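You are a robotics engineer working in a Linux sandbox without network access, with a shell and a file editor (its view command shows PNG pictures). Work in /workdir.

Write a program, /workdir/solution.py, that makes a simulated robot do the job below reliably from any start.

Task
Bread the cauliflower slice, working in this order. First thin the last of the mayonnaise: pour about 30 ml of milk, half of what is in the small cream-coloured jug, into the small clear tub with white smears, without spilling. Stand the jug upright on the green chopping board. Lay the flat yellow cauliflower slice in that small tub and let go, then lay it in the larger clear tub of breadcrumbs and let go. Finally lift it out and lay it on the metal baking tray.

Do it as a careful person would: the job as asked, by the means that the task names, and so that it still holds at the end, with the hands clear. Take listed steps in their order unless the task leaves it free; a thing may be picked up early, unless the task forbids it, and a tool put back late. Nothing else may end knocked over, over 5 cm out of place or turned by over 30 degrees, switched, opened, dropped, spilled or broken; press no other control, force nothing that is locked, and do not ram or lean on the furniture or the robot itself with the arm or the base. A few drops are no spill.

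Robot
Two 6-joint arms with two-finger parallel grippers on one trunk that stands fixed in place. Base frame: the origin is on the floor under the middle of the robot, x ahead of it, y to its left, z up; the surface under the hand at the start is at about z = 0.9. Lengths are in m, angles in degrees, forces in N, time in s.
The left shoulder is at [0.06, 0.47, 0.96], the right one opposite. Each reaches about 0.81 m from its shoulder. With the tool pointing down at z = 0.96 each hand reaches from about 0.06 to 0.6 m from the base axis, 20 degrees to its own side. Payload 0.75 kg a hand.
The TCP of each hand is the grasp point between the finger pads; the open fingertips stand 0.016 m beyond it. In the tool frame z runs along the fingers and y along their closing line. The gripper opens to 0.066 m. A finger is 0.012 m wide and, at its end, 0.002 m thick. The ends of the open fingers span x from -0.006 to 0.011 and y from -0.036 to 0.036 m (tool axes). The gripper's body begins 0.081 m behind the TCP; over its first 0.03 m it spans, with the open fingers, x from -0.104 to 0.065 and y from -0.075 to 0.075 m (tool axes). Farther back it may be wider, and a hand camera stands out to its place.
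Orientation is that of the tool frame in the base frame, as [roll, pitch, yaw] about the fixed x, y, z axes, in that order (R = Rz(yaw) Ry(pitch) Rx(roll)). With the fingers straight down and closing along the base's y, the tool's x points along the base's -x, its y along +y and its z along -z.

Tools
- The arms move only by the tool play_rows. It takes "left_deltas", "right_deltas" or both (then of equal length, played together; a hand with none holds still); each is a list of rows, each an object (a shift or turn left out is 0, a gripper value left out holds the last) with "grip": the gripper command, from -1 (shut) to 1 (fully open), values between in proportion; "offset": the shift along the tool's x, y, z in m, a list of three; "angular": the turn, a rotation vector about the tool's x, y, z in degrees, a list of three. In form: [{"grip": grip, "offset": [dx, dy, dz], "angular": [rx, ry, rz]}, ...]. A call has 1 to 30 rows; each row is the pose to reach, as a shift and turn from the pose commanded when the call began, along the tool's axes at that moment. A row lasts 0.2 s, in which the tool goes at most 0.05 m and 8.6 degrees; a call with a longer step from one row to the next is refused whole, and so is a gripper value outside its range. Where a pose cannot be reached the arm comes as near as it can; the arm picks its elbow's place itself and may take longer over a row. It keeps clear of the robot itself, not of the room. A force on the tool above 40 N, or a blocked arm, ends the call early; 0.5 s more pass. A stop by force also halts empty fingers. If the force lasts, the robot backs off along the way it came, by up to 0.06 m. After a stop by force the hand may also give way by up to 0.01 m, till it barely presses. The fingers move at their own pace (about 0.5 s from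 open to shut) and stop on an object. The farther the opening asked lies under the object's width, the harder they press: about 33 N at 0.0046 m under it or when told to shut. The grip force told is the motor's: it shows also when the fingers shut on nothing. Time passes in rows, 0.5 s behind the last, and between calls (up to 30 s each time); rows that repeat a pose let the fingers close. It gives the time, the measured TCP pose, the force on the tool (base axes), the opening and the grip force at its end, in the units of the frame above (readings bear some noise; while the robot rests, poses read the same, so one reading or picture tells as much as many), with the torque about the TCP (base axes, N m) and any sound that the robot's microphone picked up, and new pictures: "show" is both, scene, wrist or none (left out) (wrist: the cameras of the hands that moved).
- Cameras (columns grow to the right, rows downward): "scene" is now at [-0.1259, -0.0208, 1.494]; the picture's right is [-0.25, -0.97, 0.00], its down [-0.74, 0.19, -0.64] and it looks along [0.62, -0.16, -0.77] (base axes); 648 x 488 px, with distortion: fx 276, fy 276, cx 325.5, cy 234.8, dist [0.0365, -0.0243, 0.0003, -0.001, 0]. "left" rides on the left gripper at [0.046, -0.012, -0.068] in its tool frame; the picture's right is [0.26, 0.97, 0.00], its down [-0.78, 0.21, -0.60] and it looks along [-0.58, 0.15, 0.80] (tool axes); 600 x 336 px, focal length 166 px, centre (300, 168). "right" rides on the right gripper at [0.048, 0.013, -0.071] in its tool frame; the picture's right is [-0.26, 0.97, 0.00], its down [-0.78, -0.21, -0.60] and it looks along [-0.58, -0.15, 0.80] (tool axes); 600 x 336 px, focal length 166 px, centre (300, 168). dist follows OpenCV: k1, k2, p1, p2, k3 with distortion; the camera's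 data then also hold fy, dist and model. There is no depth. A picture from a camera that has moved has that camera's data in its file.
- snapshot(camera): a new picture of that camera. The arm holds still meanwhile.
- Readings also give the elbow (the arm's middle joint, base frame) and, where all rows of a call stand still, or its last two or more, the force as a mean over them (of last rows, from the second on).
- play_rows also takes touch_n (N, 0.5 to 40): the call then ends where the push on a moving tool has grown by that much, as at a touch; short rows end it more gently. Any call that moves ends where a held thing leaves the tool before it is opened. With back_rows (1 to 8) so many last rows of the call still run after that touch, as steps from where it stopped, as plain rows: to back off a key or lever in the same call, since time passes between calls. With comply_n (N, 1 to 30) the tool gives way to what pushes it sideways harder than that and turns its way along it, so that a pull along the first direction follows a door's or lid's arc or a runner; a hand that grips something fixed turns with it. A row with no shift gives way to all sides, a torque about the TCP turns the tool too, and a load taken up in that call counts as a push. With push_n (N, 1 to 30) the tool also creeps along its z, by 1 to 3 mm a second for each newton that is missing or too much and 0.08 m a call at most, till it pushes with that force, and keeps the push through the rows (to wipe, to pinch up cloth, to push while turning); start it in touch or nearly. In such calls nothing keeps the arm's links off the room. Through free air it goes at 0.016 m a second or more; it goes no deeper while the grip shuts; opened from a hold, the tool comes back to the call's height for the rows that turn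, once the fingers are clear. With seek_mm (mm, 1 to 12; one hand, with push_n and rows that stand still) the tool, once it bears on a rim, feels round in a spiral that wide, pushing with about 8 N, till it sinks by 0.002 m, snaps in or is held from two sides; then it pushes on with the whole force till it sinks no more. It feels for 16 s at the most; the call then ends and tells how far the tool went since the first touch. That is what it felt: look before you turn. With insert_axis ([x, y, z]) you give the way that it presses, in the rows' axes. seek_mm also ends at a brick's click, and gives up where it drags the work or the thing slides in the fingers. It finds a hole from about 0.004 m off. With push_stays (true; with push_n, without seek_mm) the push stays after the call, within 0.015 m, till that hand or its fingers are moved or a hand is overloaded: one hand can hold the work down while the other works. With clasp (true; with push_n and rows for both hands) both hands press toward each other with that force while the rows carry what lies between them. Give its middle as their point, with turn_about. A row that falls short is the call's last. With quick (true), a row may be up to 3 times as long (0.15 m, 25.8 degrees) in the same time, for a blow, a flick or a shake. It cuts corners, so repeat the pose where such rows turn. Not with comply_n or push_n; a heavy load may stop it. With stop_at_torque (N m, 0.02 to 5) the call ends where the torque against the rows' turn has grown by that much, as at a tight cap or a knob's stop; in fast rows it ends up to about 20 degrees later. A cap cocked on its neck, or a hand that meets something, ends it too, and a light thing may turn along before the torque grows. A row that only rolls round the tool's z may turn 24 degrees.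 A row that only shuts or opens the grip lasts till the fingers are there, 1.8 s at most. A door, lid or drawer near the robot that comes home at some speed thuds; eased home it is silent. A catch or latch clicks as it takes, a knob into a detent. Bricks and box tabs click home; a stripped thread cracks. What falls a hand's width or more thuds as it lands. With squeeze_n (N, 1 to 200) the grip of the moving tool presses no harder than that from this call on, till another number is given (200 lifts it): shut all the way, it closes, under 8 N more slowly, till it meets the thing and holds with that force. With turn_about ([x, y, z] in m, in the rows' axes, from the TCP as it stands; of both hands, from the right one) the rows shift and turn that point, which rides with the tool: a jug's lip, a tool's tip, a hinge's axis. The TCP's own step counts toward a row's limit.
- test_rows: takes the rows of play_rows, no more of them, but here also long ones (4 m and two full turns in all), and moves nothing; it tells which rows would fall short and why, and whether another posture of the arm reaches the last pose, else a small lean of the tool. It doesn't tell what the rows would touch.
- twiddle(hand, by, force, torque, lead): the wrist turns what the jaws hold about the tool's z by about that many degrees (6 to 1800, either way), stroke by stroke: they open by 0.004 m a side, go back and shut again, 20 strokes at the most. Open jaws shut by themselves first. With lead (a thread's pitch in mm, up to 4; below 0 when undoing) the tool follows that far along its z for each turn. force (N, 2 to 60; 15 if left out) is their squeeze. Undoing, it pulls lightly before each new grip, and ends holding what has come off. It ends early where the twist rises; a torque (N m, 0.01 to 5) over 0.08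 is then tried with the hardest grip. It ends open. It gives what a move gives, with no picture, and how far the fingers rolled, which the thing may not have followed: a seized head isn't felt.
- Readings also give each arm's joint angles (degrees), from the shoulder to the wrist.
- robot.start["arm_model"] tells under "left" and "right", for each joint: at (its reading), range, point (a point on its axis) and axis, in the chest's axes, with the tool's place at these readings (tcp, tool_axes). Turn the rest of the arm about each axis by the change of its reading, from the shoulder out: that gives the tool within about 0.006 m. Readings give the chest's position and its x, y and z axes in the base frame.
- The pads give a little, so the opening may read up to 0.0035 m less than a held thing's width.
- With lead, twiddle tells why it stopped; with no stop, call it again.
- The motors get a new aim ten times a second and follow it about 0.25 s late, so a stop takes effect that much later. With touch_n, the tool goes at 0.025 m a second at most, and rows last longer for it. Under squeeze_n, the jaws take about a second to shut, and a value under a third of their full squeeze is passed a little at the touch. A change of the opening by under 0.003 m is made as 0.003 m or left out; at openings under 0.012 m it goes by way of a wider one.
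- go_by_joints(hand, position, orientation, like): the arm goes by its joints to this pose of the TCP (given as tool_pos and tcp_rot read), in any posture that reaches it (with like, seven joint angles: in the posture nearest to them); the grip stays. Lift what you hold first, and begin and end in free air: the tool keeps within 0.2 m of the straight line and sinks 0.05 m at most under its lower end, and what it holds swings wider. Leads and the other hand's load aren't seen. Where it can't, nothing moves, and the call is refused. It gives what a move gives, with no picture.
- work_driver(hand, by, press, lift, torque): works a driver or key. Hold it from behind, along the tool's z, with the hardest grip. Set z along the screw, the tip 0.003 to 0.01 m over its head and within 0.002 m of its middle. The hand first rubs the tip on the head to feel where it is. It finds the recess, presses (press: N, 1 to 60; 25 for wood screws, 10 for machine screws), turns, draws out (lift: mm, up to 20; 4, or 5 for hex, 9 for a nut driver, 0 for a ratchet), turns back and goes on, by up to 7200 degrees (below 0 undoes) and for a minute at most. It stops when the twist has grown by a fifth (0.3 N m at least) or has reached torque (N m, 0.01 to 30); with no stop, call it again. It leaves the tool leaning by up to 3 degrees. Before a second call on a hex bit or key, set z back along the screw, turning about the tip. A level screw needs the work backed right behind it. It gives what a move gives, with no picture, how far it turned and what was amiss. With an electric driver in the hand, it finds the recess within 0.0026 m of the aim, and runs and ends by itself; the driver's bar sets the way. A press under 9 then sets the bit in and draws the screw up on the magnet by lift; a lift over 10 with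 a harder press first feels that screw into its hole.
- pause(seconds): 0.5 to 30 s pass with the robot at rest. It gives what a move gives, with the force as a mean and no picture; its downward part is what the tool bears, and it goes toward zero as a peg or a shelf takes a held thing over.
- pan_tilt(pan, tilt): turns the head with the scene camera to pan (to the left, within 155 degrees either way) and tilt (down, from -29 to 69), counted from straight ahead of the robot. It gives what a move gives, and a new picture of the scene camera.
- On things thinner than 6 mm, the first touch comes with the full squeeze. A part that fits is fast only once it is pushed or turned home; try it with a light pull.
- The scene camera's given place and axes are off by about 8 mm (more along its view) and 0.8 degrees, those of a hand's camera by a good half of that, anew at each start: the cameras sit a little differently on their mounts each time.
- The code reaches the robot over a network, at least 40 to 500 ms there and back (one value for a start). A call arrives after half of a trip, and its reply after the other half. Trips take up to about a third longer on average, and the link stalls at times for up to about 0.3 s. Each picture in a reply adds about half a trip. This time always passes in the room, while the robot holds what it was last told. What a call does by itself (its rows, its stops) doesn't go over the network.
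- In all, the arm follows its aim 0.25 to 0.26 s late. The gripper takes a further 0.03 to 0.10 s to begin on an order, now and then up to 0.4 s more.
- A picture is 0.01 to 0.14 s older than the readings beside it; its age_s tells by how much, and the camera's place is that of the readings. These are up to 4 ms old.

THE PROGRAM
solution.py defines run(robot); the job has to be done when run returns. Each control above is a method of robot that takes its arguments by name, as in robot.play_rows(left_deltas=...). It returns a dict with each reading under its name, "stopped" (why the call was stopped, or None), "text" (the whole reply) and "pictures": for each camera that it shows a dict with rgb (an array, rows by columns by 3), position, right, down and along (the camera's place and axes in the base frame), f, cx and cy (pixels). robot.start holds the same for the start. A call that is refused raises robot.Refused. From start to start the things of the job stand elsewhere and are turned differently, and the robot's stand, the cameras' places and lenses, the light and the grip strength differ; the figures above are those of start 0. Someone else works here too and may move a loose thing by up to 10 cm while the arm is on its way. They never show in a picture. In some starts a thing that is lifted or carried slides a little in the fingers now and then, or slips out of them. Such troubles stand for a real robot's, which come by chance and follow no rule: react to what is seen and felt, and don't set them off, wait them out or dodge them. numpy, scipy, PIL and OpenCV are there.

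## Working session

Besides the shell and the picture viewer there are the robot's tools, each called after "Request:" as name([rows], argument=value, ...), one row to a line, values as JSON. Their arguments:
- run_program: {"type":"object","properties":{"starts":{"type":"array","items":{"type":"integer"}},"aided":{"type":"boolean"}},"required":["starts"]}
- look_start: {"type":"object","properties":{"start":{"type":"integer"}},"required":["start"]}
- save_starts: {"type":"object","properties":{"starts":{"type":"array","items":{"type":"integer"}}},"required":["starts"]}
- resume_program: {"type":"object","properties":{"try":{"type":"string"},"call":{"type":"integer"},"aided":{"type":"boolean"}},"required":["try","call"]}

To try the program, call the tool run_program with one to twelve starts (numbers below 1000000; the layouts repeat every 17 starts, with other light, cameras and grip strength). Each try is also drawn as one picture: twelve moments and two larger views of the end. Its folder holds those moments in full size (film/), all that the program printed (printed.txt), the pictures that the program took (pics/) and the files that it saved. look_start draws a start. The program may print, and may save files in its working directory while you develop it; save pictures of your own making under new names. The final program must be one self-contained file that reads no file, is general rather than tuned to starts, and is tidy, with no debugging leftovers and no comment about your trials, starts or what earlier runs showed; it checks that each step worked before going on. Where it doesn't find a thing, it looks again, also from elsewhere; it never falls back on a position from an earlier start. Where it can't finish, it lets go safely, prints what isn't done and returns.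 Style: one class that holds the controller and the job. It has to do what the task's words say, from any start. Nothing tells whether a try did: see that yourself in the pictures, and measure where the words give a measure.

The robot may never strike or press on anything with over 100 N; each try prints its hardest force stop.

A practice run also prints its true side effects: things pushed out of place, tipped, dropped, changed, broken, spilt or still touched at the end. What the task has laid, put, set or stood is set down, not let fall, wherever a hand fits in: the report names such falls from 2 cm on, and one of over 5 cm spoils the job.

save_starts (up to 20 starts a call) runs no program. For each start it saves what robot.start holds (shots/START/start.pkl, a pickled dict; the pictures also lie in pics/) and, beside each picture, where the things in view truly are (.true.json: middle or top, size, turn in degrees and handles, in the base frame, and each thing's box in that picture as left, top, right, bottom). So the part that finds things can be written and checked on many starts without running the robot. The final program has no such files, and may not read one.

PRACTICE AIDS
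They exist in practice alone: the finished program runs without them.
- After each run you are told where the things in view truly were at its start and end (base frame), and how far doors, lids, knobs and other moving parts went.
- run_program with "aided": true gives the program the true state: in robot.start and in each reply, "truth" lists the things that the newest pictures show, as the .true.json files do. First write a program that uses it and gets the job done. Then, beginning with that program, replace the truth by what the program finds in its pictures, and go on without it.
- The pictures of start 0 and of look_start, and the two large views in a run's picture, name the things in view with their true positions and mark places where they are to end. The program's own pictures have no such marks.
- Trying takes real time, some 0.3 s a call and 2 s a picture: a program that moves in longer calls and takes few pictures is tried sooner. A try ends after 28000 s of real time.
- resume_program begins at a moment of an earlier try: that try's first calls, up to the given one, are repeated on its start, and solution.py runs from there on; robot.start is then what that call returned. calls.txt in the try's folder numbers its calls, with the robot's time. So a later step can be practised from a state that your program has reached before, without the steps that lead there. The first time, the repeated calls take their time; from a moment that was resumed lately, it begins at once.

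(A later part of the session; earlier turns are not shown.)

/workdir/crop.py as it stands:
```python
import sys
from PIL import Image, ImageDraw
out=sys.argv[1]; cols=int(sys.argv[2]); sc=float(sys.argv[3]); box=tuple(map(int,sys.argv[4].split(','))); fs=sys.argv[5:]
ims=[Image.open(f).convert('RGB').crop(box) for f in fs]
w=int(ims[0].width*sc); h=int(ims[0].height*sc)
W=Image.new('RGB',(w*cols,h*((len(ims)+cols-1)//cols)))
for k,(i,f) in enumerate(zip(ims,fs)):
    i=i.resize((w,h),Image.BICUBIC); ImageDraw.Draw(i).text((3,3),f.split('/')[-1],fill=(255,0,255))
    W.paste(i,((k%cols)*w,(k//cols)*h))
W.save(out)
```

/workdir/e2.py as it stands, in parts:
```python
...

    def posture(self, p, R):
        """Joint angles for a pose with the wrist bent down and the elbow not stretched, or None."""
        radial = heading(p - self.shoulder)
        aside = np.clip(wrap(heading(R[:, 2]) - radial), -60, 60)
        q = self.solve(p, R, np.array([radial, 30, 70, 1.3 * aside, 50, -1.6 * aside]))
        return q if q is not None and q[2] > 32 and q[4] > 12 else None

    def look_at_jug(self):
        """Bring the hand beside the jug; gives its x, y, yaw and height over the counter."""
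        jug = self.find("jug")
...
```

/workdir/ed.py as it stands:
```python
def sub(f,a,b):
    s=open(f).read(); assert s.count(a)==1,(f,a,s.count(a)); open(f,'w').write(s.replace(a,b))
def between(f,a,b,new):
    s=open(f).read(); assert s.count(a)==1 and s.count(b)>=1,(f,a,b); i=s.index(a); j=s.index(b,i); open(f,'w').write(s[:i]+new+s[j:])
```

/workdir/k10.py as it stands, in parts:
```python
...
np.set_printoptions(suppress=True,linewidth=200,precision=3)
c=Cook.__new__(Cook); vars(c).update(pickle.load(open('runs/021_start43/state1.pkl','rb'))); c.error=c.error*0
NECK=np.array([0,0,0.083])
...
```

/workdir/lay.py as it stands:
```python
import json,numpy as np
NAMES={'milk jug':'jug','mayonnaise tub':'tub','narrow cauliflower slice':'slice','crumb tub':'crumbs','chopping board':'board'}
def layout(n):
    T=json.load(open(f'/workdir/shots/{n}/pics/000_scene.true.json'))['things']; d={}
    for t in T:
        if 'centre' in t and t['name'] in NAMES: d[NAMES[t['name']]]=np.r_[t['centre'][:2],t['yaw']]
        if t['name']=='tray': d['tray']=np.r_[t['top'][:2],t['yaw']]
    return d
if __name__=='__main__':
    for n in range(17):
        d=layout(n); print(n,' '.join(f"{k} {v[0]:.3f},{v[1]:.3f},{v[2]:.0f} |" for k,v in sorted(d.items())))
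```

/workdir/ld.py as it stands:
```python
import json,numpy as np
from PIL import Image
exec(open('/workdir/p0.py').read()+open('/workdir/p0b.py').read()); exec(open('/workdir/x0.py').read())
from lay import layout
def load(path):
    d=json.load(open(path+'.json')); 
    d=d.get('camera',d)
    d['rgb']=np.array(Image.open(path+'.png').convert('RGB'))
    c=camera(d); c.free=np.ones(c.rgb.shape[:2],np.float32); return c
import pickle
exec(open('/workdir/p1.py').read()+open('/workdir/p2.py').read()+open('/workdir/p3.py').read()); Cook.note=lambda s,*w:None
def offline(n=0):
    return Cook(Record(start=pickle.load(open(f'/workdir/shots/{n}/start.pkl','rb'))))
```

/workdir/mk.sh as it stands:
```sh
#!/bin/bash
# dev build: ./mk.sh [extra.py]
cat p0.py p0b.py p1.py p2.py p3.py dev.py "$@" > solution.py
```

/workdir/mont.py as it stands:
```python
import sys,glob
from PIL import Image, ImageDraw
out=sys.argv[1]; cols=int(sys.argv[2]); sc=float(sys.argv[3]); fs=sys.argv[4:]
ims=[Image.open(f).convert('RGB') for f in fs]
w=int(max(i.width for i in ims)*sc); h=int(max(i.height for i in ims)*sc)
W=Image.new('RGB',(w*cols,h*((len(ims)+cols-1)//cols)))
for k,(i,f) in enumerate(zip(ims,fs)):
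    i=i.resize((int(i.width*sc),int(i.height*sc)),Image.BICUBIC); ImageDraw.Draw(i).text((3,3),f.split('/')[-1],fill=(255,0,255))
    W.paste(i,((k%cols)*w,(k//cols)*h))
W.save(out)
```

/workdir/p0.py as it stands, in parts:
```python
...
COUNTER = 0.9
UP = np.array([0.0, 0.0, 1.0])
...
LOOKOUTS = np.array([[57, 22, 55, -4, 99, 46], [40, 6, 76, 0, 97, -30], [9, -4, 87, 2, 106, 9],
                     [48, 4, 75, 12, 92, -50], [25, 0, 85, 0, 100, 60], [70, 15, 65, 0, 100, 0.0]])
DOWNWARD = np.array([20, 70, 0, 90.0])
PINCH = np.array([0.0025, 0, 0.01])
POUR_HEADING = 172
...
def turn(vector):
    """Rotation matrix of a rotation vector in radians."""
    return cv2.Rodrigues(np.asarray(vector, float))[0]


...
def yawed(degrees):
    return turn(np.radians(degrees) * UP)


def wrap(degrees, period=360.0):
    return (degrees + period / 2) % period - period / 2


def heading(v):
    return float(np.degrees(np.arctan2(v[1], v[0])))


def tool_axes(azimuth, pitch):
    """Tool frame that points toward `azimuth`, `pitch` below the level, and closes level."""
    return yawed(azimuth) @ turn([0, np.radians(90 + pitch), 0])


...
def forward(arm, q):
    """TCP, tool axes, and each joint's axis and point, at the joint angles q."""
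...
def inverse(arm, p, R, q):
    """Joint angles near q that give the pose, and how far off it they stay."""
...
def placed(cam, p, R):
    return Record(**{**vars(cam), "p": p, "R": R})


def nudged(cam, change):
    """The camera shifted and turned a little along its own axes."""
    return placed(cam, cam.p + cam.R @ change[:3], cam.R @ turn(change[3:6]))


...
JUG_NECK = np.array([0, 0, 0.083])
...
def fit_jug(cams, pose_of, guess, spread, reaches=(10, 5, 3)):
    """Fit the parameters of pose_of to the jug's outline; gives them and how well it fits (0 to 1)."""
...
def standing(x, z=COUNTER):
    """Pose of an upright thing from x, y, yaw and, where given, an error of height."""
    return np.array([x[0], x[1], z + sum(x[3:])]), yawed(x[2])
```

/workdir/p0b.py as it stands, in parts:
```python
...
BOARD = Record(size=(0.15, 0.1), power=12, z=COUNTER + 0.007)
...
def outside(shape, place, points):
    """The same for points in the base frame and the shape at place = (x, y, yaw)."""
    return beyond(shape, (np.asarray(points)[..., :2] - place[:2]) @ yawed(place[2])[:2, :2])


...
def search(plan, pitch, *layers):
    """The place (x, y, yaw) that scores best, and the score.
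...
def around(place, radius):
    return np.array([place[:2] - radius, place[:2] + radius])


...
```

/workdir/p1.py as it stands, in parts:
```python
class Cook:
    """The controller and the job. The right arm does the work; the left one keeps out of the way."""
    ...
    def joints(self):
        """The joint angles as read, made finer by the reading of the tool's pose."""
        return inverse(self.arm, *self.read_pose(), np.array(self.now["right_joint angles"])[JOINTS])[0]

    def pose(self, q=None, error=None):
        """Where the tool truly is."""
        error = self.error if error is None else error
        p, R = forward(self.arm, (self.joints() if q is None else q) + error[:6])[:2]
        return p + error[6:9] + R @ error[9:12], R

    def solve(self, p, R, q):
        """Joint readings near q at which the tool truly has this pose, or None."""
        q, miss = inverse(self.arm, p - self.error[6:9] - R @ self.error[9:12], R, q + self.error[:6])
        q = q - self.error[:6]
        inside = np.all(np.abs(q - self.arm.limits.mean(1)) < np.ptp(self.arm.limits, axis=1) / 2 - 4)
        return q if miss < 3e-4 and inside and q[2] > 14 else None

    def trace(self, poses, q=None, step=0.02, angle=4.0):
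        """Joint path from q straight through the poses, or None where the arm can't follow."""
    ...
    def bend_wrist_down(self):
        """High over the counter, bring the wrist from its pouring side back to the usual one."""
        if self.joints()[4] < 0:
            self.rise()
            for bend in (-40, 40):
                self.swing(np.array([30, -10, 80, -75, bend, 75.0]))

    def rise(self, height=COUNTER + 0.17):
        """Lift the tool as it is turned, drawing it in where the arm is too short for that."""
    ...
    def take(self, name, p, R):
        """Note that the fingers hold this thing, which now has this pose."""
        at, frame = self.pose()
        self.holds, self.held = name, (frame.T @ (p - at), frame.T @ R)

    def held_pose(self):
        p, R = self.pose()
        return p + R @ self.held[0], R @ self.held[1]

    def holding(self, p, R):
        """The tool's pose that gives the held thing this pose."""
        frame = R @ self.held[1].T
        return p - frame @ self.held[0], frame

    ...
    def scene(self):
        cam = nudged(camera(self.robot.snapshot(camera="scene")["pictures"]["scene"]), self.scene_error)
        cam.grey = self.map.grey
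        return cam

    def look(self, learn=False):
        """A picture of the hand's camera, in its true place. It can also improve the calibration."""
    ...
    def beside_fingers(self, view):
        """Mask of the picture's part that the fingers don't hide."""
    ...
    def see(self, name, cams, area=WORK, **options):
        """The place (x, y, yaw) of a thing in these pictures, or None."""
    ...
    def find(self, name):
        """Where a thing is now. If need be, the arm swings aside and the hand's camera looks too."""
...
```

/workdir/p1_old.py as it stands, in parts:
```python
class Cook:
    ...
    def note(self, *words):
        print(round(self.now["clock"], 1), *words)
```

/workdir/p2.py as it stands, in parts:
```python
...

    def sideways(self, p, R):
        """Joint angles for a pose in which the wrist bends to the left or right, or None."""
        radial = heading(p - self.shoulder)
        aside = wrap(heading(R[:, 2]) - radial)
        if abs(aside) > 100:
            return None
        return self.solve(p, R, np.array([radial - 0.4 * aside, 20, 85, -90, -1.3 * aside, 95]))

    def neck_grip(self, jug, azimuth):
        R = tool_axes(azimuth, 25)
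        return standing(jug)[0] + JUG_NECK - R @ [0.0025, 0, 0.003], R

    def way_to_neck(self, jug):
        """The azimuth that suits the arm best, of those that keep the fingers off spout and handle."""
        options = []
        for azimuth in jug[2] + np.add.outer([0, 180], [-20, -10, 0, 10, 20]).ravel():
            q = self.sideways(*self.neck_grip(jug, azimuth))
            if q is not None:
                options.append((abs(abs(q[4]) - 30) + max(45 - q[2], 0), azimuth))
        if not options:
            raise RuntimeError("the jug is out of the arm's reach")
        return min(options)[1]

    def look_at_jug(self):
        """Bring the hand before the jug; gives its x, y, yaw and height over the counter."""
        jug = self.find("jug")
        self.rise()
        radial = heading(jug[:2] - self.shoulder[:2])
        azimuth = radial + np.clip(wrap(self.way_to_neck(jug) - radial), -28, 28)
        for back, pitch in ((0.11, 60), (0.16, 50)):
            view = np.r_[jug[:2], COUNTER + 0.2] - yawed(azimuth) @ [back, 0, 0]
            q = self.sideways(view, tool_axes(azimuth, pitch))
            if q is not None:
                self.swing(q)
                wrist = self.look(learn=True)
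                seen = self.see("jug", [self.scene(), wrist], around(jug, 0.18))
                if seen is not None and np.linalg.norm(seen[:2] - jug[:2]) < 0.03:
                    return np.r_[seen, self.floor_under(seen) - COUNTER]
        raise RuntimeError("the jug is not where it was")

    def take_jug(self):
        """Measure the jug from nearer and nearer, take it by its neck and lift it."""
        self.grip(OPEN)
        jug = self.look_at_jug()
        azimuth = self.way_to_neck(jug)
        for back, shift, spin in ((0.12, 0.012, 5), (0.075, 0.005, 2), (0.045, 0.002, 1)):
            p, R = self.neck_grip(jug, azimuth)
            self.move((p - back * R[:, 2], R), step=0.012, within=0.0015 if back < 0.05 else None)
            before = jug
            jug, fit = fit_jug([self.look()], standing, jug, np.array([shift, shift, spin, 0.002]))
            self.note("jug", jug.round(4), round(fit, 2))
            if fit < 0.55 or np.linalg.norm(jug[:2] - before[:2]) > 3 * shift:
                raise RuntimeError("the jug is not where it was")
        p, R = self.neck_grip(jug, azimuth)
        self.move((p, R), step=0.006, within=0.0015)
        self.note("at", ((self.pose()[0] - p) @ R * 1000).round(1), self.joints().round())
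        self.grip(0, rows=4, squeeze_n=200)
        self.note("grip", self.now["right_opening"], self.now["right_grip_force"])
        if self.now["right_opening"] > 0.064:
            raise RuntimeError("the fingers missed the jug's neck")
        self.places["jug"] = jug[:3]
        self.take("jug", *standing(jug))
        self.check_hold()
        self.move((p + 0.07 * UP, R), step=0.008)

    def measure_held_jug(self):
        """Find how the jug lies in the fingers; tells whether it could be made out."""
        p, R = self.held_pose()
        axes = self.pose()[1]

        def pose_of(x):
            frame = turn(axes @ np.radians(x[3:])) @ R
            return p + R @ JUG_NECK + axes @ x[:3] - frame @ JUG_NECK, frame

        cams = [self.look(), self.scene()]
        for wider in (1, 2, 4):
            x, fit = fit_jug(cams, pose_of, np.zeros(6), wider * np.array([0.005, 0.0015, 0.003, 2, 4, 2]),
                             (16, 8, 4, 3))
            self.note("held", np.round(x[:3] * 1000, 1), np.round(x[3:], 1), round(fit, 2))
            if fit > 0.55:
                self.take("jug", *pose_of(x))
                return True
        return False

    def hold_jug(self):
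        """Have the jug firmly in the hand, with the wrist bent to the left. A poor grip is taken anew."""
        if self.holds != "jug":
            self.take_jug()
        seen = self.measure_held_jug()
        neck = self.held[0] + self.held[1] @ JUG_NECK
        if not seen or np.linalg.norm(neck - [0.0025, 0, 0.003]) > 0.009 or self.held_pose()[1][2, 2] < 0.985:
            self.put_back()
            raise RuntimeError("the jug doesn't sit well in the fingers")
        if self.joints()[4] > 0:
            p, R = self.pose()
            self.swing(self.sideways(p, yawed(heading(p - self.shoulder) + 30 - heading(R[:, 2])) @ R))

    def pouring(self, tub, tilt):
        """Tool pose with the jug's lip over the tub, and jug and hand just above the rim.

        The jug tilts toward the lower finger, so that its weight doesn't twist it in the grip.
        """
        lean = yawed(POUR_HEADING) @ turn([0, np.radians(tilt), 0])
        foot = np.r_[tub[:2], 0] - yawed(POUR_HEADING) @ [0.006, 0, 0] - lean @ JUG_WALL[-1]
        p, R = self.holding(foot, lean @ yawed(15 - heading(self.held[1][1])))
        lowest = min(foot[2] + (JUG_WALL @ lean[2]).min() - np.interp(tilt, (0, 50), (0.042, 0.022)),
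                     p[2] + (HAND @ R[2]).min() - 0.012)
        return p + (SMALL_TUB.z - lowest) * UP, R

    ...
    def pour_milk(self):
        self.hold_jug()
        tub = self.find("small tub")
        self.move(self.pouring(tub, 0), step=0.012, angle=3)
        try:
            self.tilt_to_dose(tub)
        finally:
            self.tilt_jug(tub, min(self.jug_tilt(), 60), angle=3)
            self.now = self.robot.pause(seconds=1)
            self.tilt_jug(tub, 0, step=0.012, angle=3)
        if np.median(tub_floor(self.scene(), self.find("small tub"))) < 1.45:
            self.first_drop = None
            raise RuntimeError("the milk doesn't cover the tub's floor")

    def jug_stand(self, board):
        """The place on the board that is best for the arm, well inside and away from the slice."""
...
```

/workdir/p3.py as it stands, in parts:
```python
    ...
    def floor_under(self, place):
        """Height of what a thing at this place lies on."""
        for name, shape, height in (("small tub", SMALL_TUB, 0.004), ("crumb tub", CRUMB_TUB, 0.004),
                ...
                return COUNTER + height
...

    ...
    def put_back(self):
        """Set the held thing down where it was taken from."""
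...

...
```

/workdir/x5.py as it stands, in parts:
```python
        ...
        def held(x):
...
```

```bash
cd /workdir && for s in 48 43 59; do echo == $s; grep -vE "  it|calib|settled|see small" runs/028_start$s/log.txt | cut -c1-150 | sed -n 9,40p; done; grep -n . runs/028_start59/calls.txt | sed -n 20,34p | tr '\n' ' '
```

```text
== 48
      TRUE chopping board [0.464, 0.231, 0.903] 8.0 0 [0.9, 0.907]
23.9 ==== STEP 1
   calls 9
30.9 see jug [  0.501  -0.034 178.543] 0.84
34.2 see jug [  0.498  -0.034 180.405] 0.67
43.0 see jug [  0.495  -0.035 183.85 ] 0.72
50.3 jug [  0.4914  -0.0363 185.9869   0.0018] 0.84
52.1 jug [  0.4918  -0.0366 187.3767   0.0017] 0.81
53.8 jug [  0.4919  -0.0367 188.2463   0.0016] 0.71
56.5 at [ 0.4 -0.7 -0.2] [ 52.  24.  92. -83.  27. 101.]
58.2 grip 0.059 21.2
      TRUE milk jug [0.517, -0.04, 1.01] 0.0 0 [0.96, 1.061]
60.7 held [-1.9 -0.   2.4] [ 0.9 -1.3  1.3] 0.5
60.7 held [2.8 5.8 4.5] [ 2.2 -6.5 -4.5] 0.56
60.7 MISHAP it found no way there; nothing moved
      TRUE milk jug [0.517, -0.041, 1.028] 0.0 1 [0.977, 1.079]
63.2 held [-0.  -0.5 -1. ] [-2.7  0.5 -1.4] 0.51
63.2 held [-0.1 -0.2  0.6] [-3.5  1.8 -2.2] 0.53
63.2 held [-27.   2.  11.] [-1.1 -4.3 -7.4] 0.37
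      TRUE milk jug [0.514, -0.045, 1.014] 0.0 8 [0.955, 1.073]
      TRUE milk jug [0.514, -0.046, 0.966] 0.0 8 [0.907, 1.025]
      TRUE milk jug [0.514, -0.046, 0.965] 0.0 9 [0.906, 1.024]
      TRUE milk jug [0.514, -0.046, 0.951] 0.0 10 [0.891, 1.01]
73.2 jug down [ 1.1 -1.   0.6] [ 50.  23.  90. -60.  23.  83.]
      TRUE milk jug [0.509, -0.047, 0.951] -4.0 2 [0.898, 1.003]
      TRUE milk jug [0.5, -0.044, 0.95] 12.0 0 [0.9, 1.0]
78.4 MISHAP the jug doesn't sit well in the fingers
80.5 see jug [ 0.479 -0.043 10.935] 0.8
83.0 see jug [ 0.477 -0.044 13.478] 0.78
89.9 jug [ 0.4742 -0.0441 13.7779  0.0018] 0.87
91.7 jug [ 0.4747 -0.0441 14.1712  0.0017] 0.86
95.1 jug [ 0.4747 -0.0444 14.4422  0.0012] 0.78
== 43
      TRUE chopping board [0.488, 0.159, 0.903] 2.0 0 [0.9, 0.907]
22.6 ==== STEP 1
   calls 9
31.9 see jug [  0.504  -0.135 181.505] 0.89
35.7 see jug [ 0.503 -0.136  1.45 ] 0.82
46.4 jug [ 0.505  -0.1351  3.7548  0.0009] 0.84
48.7 jug [ 0.5047 -0.1348  3.4937  0.0005] 0.85
50.8 jug [ 0.505  -0.1353  3.3464 -0.0002] 0.77
54.0 at [0.1 0.5 0. ] [ 49.  17. 105. -95.  35. 110.]
55.9 grip 0.0594 23.2
      TRUE milk jug [0.518, -0.141, 1.015] 0.0 0 [0.964, 1.065]
58.7 held [0.1 1.3 1.1] [ 2.8 -0.9  2.2] 0.65
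58.7 MISHAP it found no way there; nothing moved
      TRUE milk jug [0.517, -0.141, 1.031] 0.0 1 [0.98, 1.082]
61.8 held [-0.1  0.   0. ] [-0.3  0.1 -0.3] 0.59
61.8 MISHAP it found no way there; nothing moved
61.8 held [ 0.  -0.2 -0.1] [ 0.6 -0.3  0.5] 0.6
61.8 MISHAP it found no way there; nothing moved
      TRUE milk jug [0.518, -0.14, 1.034] 0.0 1 [0.983, 1.084]
61.8 held [-2.9  0.3  1.5] [ 1.   2.3 -0.3] 0.54
61.8 held [-0.2  0.3  0.2] [-0.8  0.2 -1. ] 0.56
61.8 MISHAP it found no way there; nothing moved
61.8 held [-1.5 -0.2  1. ] [ 1.4  0.2 -0.2] 0.59
61.8 MISHAP it found no way there; nothing moved
      TRUE milk jug [0.515, -0.14, 1.011] 4.0 1 [0.96, 1.062]
      TRUE milk jug [0.516, -0.14, 0.965] 4.0 1 [0.914, 1.016]
      TRUE milk jug [0.517, -0.14, 0.969] 4.0 1 [0.917, 1.02]
      TRUE milk jug [0.517, -0.139, 0.95] 4.0 2 [0.898, 1.002]
79.1 jug down [1.  1.  0.9] [ 47.  16. 107. -99.  30. 112.]
      TRUE milk jug [0.516, -0.138, 0.95] 4.0 0 [0.9, 1.0]
== 59
      TRUE baking tray [0.72, -0.3, 0.909] -90.0 0 [0.9, 0.918]
24.0 ==== STEP 1
   calls 9
32.1 see jug [  0.553  -0.088 188.228] 0.89
36.2 see jug [ 0.55  -0.088  0.124] 0.85
45.5 jug [ 0.5478 -0.0892 -0.9203 -0.0037] 0.87
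47.5 jug [ 0.5485 -0.0888 -0.9375 -0.0031] 0.81
49.2 jug [ 0.5488 -0.0885 -1.1194 -0.0033] 0.73
54.5 at [ 1.6 -1.9  1. ] [ 46.  27.  90. -92.  26. 105.]
      TRUE milk jug [0.569, -0.091, 0.951] 0.0 1 [0.9, 1.001]
56.2 grip 0.0602 23.8
      TRUE milk jug [0.567, -0.091, 1.018] 0.0 1 [0.967, 1.068]
58.7 held [-2.3 -1.8  1.5] [-1.   0.7  0.9] 0.7
58.7 MISHAP it found no way there; nothing moved
      TRUE milk jug [0.567, -0.09, 1.035] 0.0 1 [0.984, 1.086]
60.9 held [-0.1 -0.  -0.1] [-0.6 -0.4 -0.3] 0.7
60.9 MISHAP it found no way there; nothing moved
60.9 held [-0.7 -0.3  0.4] [ 0.8 -0.7 -0.6] 0.68
60.9 MISHAP it found no way there; nothing moved
      TRUE milk jug [0.567, -0.089, 1.038] 0.0 1 [0.986, 1.089]
60.9 held [-0.3  0.1  0.2] [ 0.2 -0.1 -0.2] 0.67
60.9 MISHAP it found no way there; nothing moved
60.9 held [-0.4 -0.2  0.1] [ 1.  -1.2 -0.2] 0.66
60.9 MISHAP it found no way there; nothing moved
      TRUE milk jug [0.56, -0.092, 1.0] 0.0 3 [0.946, 1.053]
      TRUE milk jug [0.562, -0.09, 0.962] 0.0 3 [0.909, 1.015]
      TRUE milk jug [0.561, -0.09, 0.967] 0.0 3 [0.914, 1.02]
      TRUE milk jug [0.563, -0.091, 0.95] 0.0 3 [0.897, 1.003]
72.6 jug down [ 0.1 -0.8 -0.1] [ 46.  26.  90. -87.  25. 100.]
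      TRUE milk jug [0.561, -0.091, 0.95] 0.0 0 [0.9, 1.0]
      TRUE milk jug [0.558, -0.09, 0.95] 6.0 0 [0.9, 1.0]
20:20 49.3 s snapshot 21:21 51.8 s play_rows 22:22 52.7 s play_rows 23:23 53.6 s play_rows 24:24 54.5 s play_rows 25:25 56.2 s play_rows 26:26 58.7 s play_rows 27:27 58.9 s snapshot 28:28 59.1 s snapshot 29:29 60.9 s play_rows 30:30 61.0 s snapshot 31:31 61.2 s snapshot 32:32 62.4 s snapshot 33:33 62.6 s snapshot 34:34 63.7 s snapshot 
```

```bash
cd /workdir && ls runs/028_start48/pics/*.png runs/028_start59/pics/*.png | xargs -n1 basename | tr '\n' ' '; echo; ls runs/025_start43/pics/*right.png | xargs -n1 basename | head -20| tr '\n' ' '
```

```text
000_left.png 000_right.png 000_scene.png 003_scene.png 005_right.png 008_right.png 011_right.png 014_scene.png 016_right.png 017_scene.png 019_right.png 020_scene.png 022_right.png 025_right.png 027_right.png 032_right.png 033_scene.png 036_right.png 037_scene.png 051_scene.png 053_right.png 054_scene.png 056_right.png 059_right.png 063_right.png 069_right.png 071_scene.png 074_right.png 075_scene.png 077_right.png 078_scene.png 000_left.png 000_right.png 000_scene.png 003_scene.png 005_right.png 008_right.png 011_right.png 014_scene.png 016_right.png 017_scene.png 019_right.png 022_right.png 024_right.png 033_right.png 034_scene.png 037_right.png 038_scene.png 040_right.png 041_scene.png 043_right.png 044_scene.png 046_right.png 047_scene.png 
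000_right.png 005_right.png 008_right.png 011_right.png 019_right.png 024_right.png 026_right.png 051_right.png 054_right.png 057_right.png 064_right.png 070_right.png 077_right.png 082_right.png 089_right.png 095_right.png 105_right.png 
```

```bash
cd /workdir && python mont.py v/m.png 3 0.8 runs/028_start48/pics/016_right.png runs/028_start48/pics/022_right.png runs/028_start48/pics/027_right.png runs/028_start48/pics/032_right.png runs/028_start59/pics/033_right.png runs/025_start43/pics/064_right.png;  python crop.py v/c.png 3 2.5 270,80,460,260 runs/028_start48/pics/033_scene.png runs/028_start59/pics/034_scene.png runs/028_start59/pics/041_scene.png; python mont.py v/m2.png 1 1 v/m.png v/c.png
```

```text
(no output)
```

View /workdir/v/m2.png

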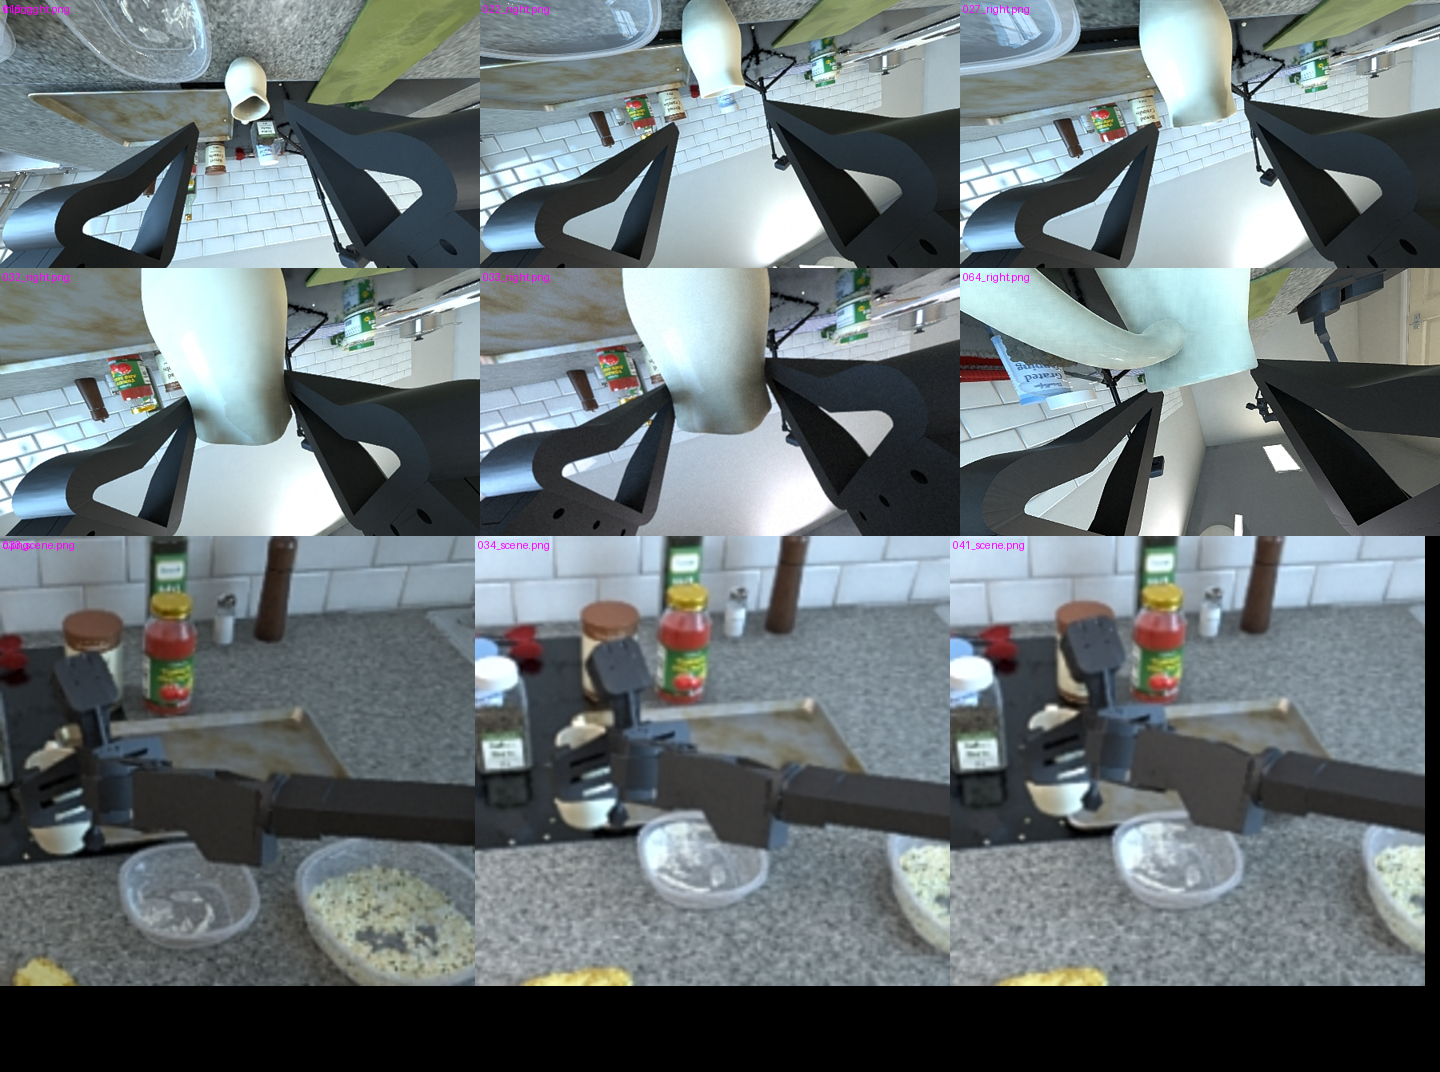

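```bash
cd /workdir && cat > t30.py <<'EOF'
from ld import *
import glob,re,sys
np.set_printoptions(suppress=True,linewidth=200,precision=1)
def inhand(run,pics,side):
    c=Cook.__new__(Cook); vars(c).update(pickle.load(open(f'runs/{run}/state1.pkl','rb')))
    mount=nudged(c.mount,c.error[12:]); R0=tool_axes(side,25); p0=JUG_NECK-R0@[0.0025,0,0.003]
    for n in pics:
        cam=load(f'runs/{run}/pics/{n:03d}_right'); cam=placed(cam,mount.p,mount.R); cam.free=c.beside_fingers(Record(cam=cam,opening=0.059))
        R=R0.T; neck=np.array([0.0025,0,0.003])
        def pose_of(x):
            frame=turn(np.radians(x[3:]))@R
            return neck+R@x[:3]-frame@JUG_NECK,frame
        out=[]
        for sp in ([0.0015,0.0015,0.0015,1,1,1],[0.002,0.002,0.004,1,4,1],[0.004,0.002,0.012,1,10,1]):
            x,fit=fit_jug([cam],pose_of,np.zeros(6),np.array(sp),(24,10,5,3) if sp[2]>0.01 else (10,5,3)); out.append(f'{x[:3]*1000} {x[3:]} {fit:.2f}')
        print(run,n,' | '.join(out))
for run,side in (('028_start48',20),('028_start59',15),('028_start43',15),('028_start52',20),('028_start41',10)):
    L=[int(re.search(r'(\d+)_right',f).group(1)) for f in sorted(glob.glob(f'runs/{run}/pics/*_right.png'))]
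    first=[n for n in L if n>28 and n<50][:3]
    inhand(run,first,side)
inhand('025_start43',[64,70],180)
EOF
python t30.py; grep -E "jug \[|at \[" runs/028_start{52,41}/log.txt | cut -d/ -f2-
```

```text
028_start48 32 [ 0.   0.2 -0.4] [ 1.  -0.4  0.5] 0.78 | [-0.4  0.2 -0.4] [ 0.5 -0.9  0.1] 0.78 | [-0.9 -0.1 -0.5] [ 0.2 -1.6  0.1] 0.77
028_start48 36 [ 0.   0.1 -0.4] [ 1.3 -0.4  0.7] 0.79 | [-0.3  0.1 -0.3] [ 0.9 -0.9  0.4] 0.79 | [-0.6  0.  -0.5] [ 0.8 -1.1  0.3] 0.79
028_start59 33 [1.1 0.8 1.9] [ 0.6 -0.4  0.8] 0.73 | [0.8 0.8 1.9] [ 0.6 -0.7  0.7] 0.73 | [0.9 0.8 2.1] [ 0.3 -0.8  0.5] 0.75
028_start59 37 [1.2 0.7 2. ] [ 0.6 -0.4  0.9] 0.77 | [0.9 0.6 2. ] [ 0.2 -0.8  0.7] 0.73 | [1.3 0.5 2. ] [ 0.9 -0.3  1.3] 0.74
028_start59 40 [1.2 0.7 2. ] [ 0.7 -0.5  1. ] 0.78 | [0.9 0.7 2.1] [ 0.6 -0.9  0.7] 0.76 | [1.1 0.7 2. ] [ 0.5 -0.4  0.7] 0.74
028_start43 29 [-0.1 -0.3 -0.3] [-2.4 -0.5 -0.5] 0.78 | [-0.1 -0.4 -0.3] [-1.2 -0.3  0.2] 0.73 | [-0.1 -0.4 -0.1] [-1.  -0.5  0.1] 0.73
028_start43 34 [ 0.1 -0.2 -0.1] [-1.2 -0.2 -0.1] 0.74 | [-0.2 -0.4 -0.2] [-1.  -0.6  0.2] 0.75 | [-0.2 -0.4 -0.4] [-1.9 -0.4 -0.2] 0.76
028_start43 37 [-0.2 -0.5 -0.2] [-1.1 -0.8  0.1] 0.74 | [-0.  -0.4 -0.3] [-1.6 -0.4 -0.1] 0.74 | [-0.3 -0.5 -0.5] [-2.1 -0.6 -0.2] 0.78
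028_start52 34 [0.9 0.2 0. ] [-0.2 -0.3  0.6] 0.82 | [0.7 0.2 0. ] [-0.  -0.7  0.5] 0.82 | [0.8 0.3 0.1] [-0.2 -0.4  0.5] 0.82
028_start52 38 [0.8 0.2 0.1] [ 0.  -0.4  0.7] 0.82 | [0.9 0.2 0.1] [ 0.1 -0.5  0.7] 0.82 | [0.8 0.2 0.1] [-0.  -0.6  0.5] 0.82
028_start52 41 [0.9 0.2 0.1] [ 0.  -0.4  0.7] 0.82 | [1.  0.2 0.1] [ 0.  -0.4  0.7] 0.82 | [1.  0.3 0.1] [-0.  -0.1  0.6] 0.82
028_start41 29 [1.3 0.1 0.1] [0.2 0.2 0.1] 0.76 | [1.3 0.1 0.2] [0.2 0.2 0.1] 0.76 | [1.5 0.1 0.3] [-0.   0.3 -0. ] 0.76
028_start41 33 [1.3 0.  0.2] [0.4 0.2 0.2] 0.76 | [ 1.3 -0.   0.2] [0.4 0.1 0.4] 0.76 | [1.6 0.  0.3] [0.2 0.3 0.1] 0.76
028_start41 36 [1.4 0.2 0.2] [0.2 0.2 0. ] 0.76 | [1.5 0.1 0.3] [0.3 0.4 0.1] 0.76 | [1.6 0.2 0.2] [0.2 0.6 0.2] 0.76
025_start43 64 [0.7 0.4 0.3] [-0.1  0.2  0.4] 0.35 | [-0.4  2.1  3.4] [-0.3 -1.5  0.5] 0.41 | [0.5 3.6 1.7] [ 0.5  2.5 -0.7] 0.47
025_start43 70 [-1.5  1.  -0.7] [-0.   0.1  0.5] 0.36 | [1.6 3.2 0. ] [-0.4  2.2 -0.1] 0.40 | [-3.  -1.1 -2.7] [ 0.2 -2.4 -0.4] 0.43
028_start52/log.txt:      TRUE milk jug [0.518, -0.09, 0.95] 0.0 0 [0.9, 1.0]
028_start52/log.txt:31.0 see jug [  0.503  -0.089 186.464] 0.89
028_start52/log.txt:34.4 see jug [ 0.502 -0.088  0.92 ] 0.81
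028_start52/log.txt:44.8 jug [ 0.4995 -0.0886  0.159  -0.001 ] 0.85
028_start52/log.txt:46.7 jug [ 0.5002 -0.0887  0.2172 -0.0006] 0.84
028_start52/log.txt:48.4 jug [ 0.5006 -0.0885  0.1691 -0.0006] 0.77
028_start52/log.txt:54.7 at [ 1.2 -0.5  0.7] [ 50.  20. 100. -96.  28. 111.]
028_start52/log.txt:      TRUE milk jug [0.518, -0.09, 1.012] 0.0 1 [0.962, 1.063]
028_start52/log.txt:      TRUE milk jug [0.518, -0.09, 1.031] 0.0 1 [0.98, 1.082]
028_start52/log.txt:      TRUE milk jug [0.518, -0.089, 1.034] 0.0 1 [0.983, 1.085]
028_start52/log.txt:      TRUE milk jug [0.514, -0.094, 1.003] -1.0 1 [0.952, 1.054]
028_start52/log.txt:      TRUE milk jug [0.513, -0.092, 0.964] 0.0 1 [0.913, 1.015]
028_start52/log.txt:      TRUE milk jug [0.514, -0.091, 0.967] 0.0 1 [0.916, 1.018]
028_start52/log.txt:      TRUE milk jug [0.513, -0.091, 0.95] 0.0 1 [0.899, 1.002]
028_start52/log.txt:      TRUE milk jug [0.513, -0.091, 0.95] 0.0 0 [0.9, 1.0]
028_start41/log.txt:      TRUE milk jug [0.568, -0.14, 0.95] 0.0 0 [0.9, 1.0]
028_start41/log.txt:33.8 see jug [  0.545  -0.138 185.394] 0.89
028_start41/log.txt:38.2 see jug [ 0.541 -0.139  1.113] 0.84
028_start41/log.txt:49.0 jug [ 0.5412 -0.1381  2.0619 -0.001 ] 0.79
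028_start41/log.txt:51.1 jug [ 0.5404 -0.1378  1.8845 -0.0009] 0.81
028_start41/log.txt:53.2 jug [ 0.5413 -0.1374  1.9069 -0.0012] 0.73
028_start41/log.txt:56.2 at [ 0.6  1.1 -0.4] [ 44.  22.  98. -89.  30. 107.]
028_start41/log.txt:      TRUE milk jug [0.569, -0.139, 0.95] 0.0 1 [0.9, 1.001]
028_start41/log.txt:      TRUE milk jug [0.567, -0.141, 1.015] 0.0 1 [0.963, 1.066]
028_start41/log.txt:      TRUE milk jug [0.566, -0.141, 1.03] 0.0 2 [0.978, 1.082]
028_start41/log.txt:      TRUE milk jug [0.566, -0.142, 1.033] 0.0 2 [0.981, 1.084]
028_start41/log.txt:      TRUE milk jug [0.566, -0.142, 1.034] 0.0 1 [0.982, 1.085]
028_start41/log.txt:      TRUE milk jug [0.564, -0.139, 1.011] 4.0 3 [0.958, 1.064]
028_start41/log.txt:      TRUE milk jug [0.565, -0.14, 0.96] 3.0 6 [0.904, 1.016]
028_start41/log.txt:      TRUE milk jug [0.565, -0.141, 0.963] 3.0 6 [0.907, 1.018]
028_start41/log.txt:      TRUE milk jug [0.566, -0.14, 0.95] 3.0 5 [0.896, 1.005]
028_start41/log.txt:      TRUE milk jug [0.562, -0.14, 0.95] 3.0 0 [0.9, 1.0]
```

```bash
cd /workdir && python - <<'EOF'
from ed import *
between('p2.py','    def sideways','    def neck_grip','''    def posture(self, p, R):
        """Joint angles for a pose with the wrist bent the usual way, or None."""
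        radial = heading(p - self.shoulder)
        aside = wrap(heading(R[:, 2]) - radial)
        bent = np.clip(2 * aside, -70, 70)
        q = self.solve(p, R, np.array([radial - 0.4 * aside, 20, 85, bent, 50, -1.2 * bent]))
        return q if q is not None and abs(aside) < 100 and q[4] > 10 else None

''')
sub('p2.py','q = self.sideways(*self.neck_grip(jug, azimuth))','q = self.posture(*self.neck_grip(jug, azimuth))')
sub('p2.py','abs(abs(q[4]) - 30) + max','abs(q[4] - 30) + max')
between('p2.py','    def look_at_jug','    def take_jug','''    def look_at_jug(self):
        """Look at the jug from beside; gives its x, y, yaw and height over the counter."""
        jug = self.find("jug")
        self.bend_wrist_down()
        self.rise()
        radial = heading(jug[:2] - self.shoulder[:2])
        aside = wrap(jug[2] + 90 - radial, 180)
        for most, back in ((40, 0.13), (25, 0.18), (10, 0.22)):
            azimuth = radial + np.clip(aside, -most, most)
            view = np.r_[jug[:2], COUNTER + 0.2] - yawed(azimuth) @ [back, 0, 0]
            q = self.posture(view, tool_axes(azimuth, 60))
            if q is not None:
                self.swing(q)
                wrist = self.look(learn=True)
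                seen = self.see("jug", [self.scene(), wrist], around(jug, 0.18))
                if seen is not None:
                    return np.r_[seen, self.floor_under(seen) - COUNTER]
        raise RuntimeError("the jug is not where it was")

''')
sub('p2.py','''        azimuth = self.way_to_neck(jug)
        for back, shift''','''        azimuth = self.way_to_neck(jug)
        p, R = self.neck_grip(jug, azimuth)
        self.move((p - 0.12 * R[:, 2] + 0.05 * UP, tool_axes(azimuth, 42)))
        for back, shift''')
between('p2.py','    def measure_held_jug','    def pouring','''    def measure_held_jug(self):
        """Find how the jug lies in the fingers; tells whether it could be made out."""
        cam = self.look()
        (p, R), axes = self.held_pose(), self.pose()[1]

        def pose_of(x):
            frame = turn(axes @ np.radians(x[3:])) @ R
            return p + R @ (JUG_NECK + x[:3]) - frame @ JUG_NECK, frame

        for slide in (0, -0.008, -0.016, -0.022):
            x, fit = fit_jug([cam], pose_of, np.array([0, 0, slide, 0, 0, 0]),
                             np.array([0.003, 0.002, 0.005, 1, 8, 1]), (20, 10, 5, 3))
            self.note("held", np.round(x[:3] * 1000, 1), np.round(x[3:], 1), round(fit, 2))
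            if fit > 0.62:
                self.take("jug", *pose_of(x))
                return True
        return False

    def hold_jug(self):
        """Have the jug firmly in the hand. After a poor grip it is stood down again."""
        if self.holds != "jug":
            self.take_jug()
        seen = self.measure_held_jug()
        slid = np.linalg.norm(self.held[0] + self.held[1] @ JUG_NECK - PAD)
        if not seen or slid > 0.009 or self.held_pose()[1][2, 2] < np.cos(np.radians(10)):
            self.put_back()
            raise RuntimeError("the jug doesn't sit well in the fingers")

    def bend_wrist_left(self):
        """Swing the hand from right to left through the straight wrist: from there it can roll far enough to pour."""
        if self.joints()[4] > 0:
            p, R = self.pose()
            right, left = (yawed(heading(p - self.shoulder) + aside - heading(R[:, 2])) @ R for aside in (-22, 28))
            self.move((p, right), angle=3)
            q = self.joints()
            goal = self.solve(p, left, q * [1, 1, 1, 1, -1, 1])
            if goal is None:
                raise RuntimeError("a place that the arm needs is out of its reach")
            self.follow(np.linspace(q, goal, 16)[1:], free=True)
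            self.note("flipped", q.round(), goal.round(), self.joints().round())
            self.aim = inverse(self.arm, *forward(self.arm, self.aim)[:2], self.joints())[0]
            if self.joints()[4] > 0:
                raise RuntimeError("the wrist doesn't swing over")

''')
sub('p2.py','JUG_NECK - R @ [0.0025, 0, 0.003], R','JUG_NECK - R @ PAD, R')
sub('p0.py','PINCH = np.array','PAD = np.array([0.0025, 0, 0.003])\nPINCH = np.array')
sub('p2.py','''        self.hold_jug()
        tub = self.find''','''        self.hold_jug()
        self.bend_wrist_left()
        tub = self.find''')
sub('p2.py','''            self.hold_jug()
        board =''','''            self.hold_jug()
        self.bend_wrist_left()
        board =''')
EOF
./mk.sh; cat > k11.py <<'EOF'
from ld import *
from lay import layout
np.set_printoptions(suppress=True,linewidth=200,precision=3)
c=Cook.__new__(Cook); vars(c).update(pickle.load(open('runs/021_start43/state1.pkl','rb'))); c.error=c.error*0
Q=[LOOKOUTS[2]]; c.joints=lambda:Q[0]
def move(*poses,**k):
    path=c.trace(poses,Q[0],k.get('step',0.02),k.get('angle',4)); Q[0]=path[-1]; return path
def swing(q): Q[0]=q
def follow(path,free): Q[0]=path[-1]; print('flip',path[0].round()[3:],path[-1].round()[3:],end=' ')
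c.move=move; c.swing=swing; c.follow=follow; c.look=lambda learn=0:None; c.scene=lambda:None; c.rise=lambda:None; c.bend_wrist_down=lambda:None
for n,yaw in [(n,0) for n in (0,1,3,5,6,8,10,14,15)]+[(0,y) for y in (20,45,70,100,120,135,160)]:
  try:
    L=layout(n); jug=np.r_[L['jug'][:2]-[0.02,0],yaw]; c.places={'slice':L['slice']}; c.find=lambda n:jug; c.see=lambda *a:jug
    jug4=c.look_at_jug(); az=c.way_to_neck(jug4); print(n,yaw,'az',az,'view',Q[0].round(),end=' ')
    p,R=c.neck_grip(jug4,az); pa=move((p - 0.12 * R[:, 2] + 0.05 * UP, tool_axes(az, 42)),(p-0.12*R[:,2],R),(p,R)); print('grip',Q[0].round(),np.abs(pa[:,4]).min().round(),end=' '); c.take('jug',*standing(jug))
    move((p+0.07*UP,R)); c.bend_wrist_left()
    pa=move(*[c.pouring(L['tub'],t) for t in (0,15,30,45,60,75,92,60,45,30,15,0)])
    place,above=c.jug_stand(L['board']); pa=move(above,c.holding(*standing(place,BOARD.z))); print('board',Q[0].round(),round(-outside(BOARD,L['board'],place),3))
  except Exception as e: print('FAIL',repr(e))
EOF
python k11.py
```

```text
0 0 az 20.0 view [ 26.  22.  57.  25.  85. -57.] grip [ 54.  26.  90. -85.  31. 100.] 31.0 flip [-69.  26.  79.] [-113.  -38.   99.] board [  65.   45.   55. -137.  -21.  132.] 0.08
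1 0 az 20.0 view [ 21.  14.  68.  26.  82. -60.] grip [ 50.  19. 101. -94.  27. 108.] 27.0 flip [-74.  25.  84.] [-109.  -37.   94.] board [  58.   44.   56. -136.  -21.  131.] 0.08
3 0 az 20.0 view [ 26.  22.  57.  25.  85. -57.] grip [ 54.  26.  90. -85.  31. 100.] 31.0 flip [-69.  26.  79.] [-113.  -38.   99.] board [  71.   47.   52. -139.  -22.  135.] 0.057
5 0 az 10.0 view [ 14.  16.  66.  26.  83. -60.] grip [ 44.  22.  97. -89.  31. 105.] 31.0 flip [-73.  25.  83.] [-110.  -37.   95.] board [  58.   45.   54. -138.  -22.  133.] 0.12
6 0 az 10.0 view [  9.   3.  84.  27.  80. -65.] grip [  44.   11.  115. -100.   31.  117.] 31.0 flip [-80.  26.  91.] [-103.  -38.   86.] board [  56.   42.   61. -132.  -20.  126.] 0.08
8 0 az 10.0 view [ 19.  23.  55.  25.  85. -57.] grip [ 48.  28.  87. -81.  35.  98.] 35.0 flip [-69.  26.  78.] [-113.  -38.  100.] board [  59.   46.   53. -139.  -22.  134.] 0.087
10 0 az 20.0 view [ 21.  14.  68.  26.  82. -60.] grip [ 50.  19. 101. -94.  27. 108.] 27.0 flip [-74.  25.  84.] [-109.  -37.   94.] board [  57.   45.   55. -137.  -21.  132.] 0.1
14 0 az 20.0 view [ 26.  22.  57.  25.  85. -57.] grip [ 54.  26.  90. -85.  31. 100.] 31.0 flip [-69.  26.  79.] [-113.  -38.   99.] board [  59.   47.   51. -140.  -23.  136.] 0.087
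15 0 az 20.0 view [ 26.  22.  57.  25.  85. -57.] grip [ 54.  26.  90. -85.  31. 100.] 31.0 flip [-69.  26.  79.] [-113.  -38.   99.] board [  69.   49.   47. -143.  -24.  138.] 0.042
0 20 az 20.0 view [ 26.  22.  57.  25.  85. -57.] grip [ 54.  26.  90. -85.  31. 100.] 31.0 flip [-69.  26.  79.] [-113.  -38.   99.] board [  65.   45.   55. -137.  -21.  132.] 0.08
0 45 az 65.0 view [ 63.  22.  57. -25.  85.  57.] grip [  36.   25.   92.   88.   26. -101.] 26.0 FAIL TypeError("'NoneType' object is not subscriptable")
0 70 az 70.0 view [ 63.  22.  57. -25.  85.  57.] grip [  35.   26.   90.   84.   32. -100.] 32.0 FAIL TypeError("'NoneType' object is not subscriptable")
0 100 az 80.0 view [ 62.  18.  64. -23.  80.  52.] grip [ 32.  30.  83.  78.  44. -98.] 44.0 FAIL TypeError("'NoneType' object is not subscriptable")
0 120 az 100.0 view [ 53.   7.  79. -12.  67.  25.] grip [ 28.  41.  64.  69.  68. -96.] 57.0 FAIL TypeError("'NoneType' object is not subscriptable")
0 135 az 335.0 view [44.  5. 82.  0. 64. -1.] FAIL TypeError("'NoneType' object is not subscriptable")
0 160 az 360.0 view [ 31.  12.  72.  19.  73. -41.] grip [ 59.  34.  76. -73.  55.  98.] 53.0 flip [-69.  26.  79.] [-113.  -38.   99.] board [  65.   45.   55. -137.  -21.  132.] 0.08
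```

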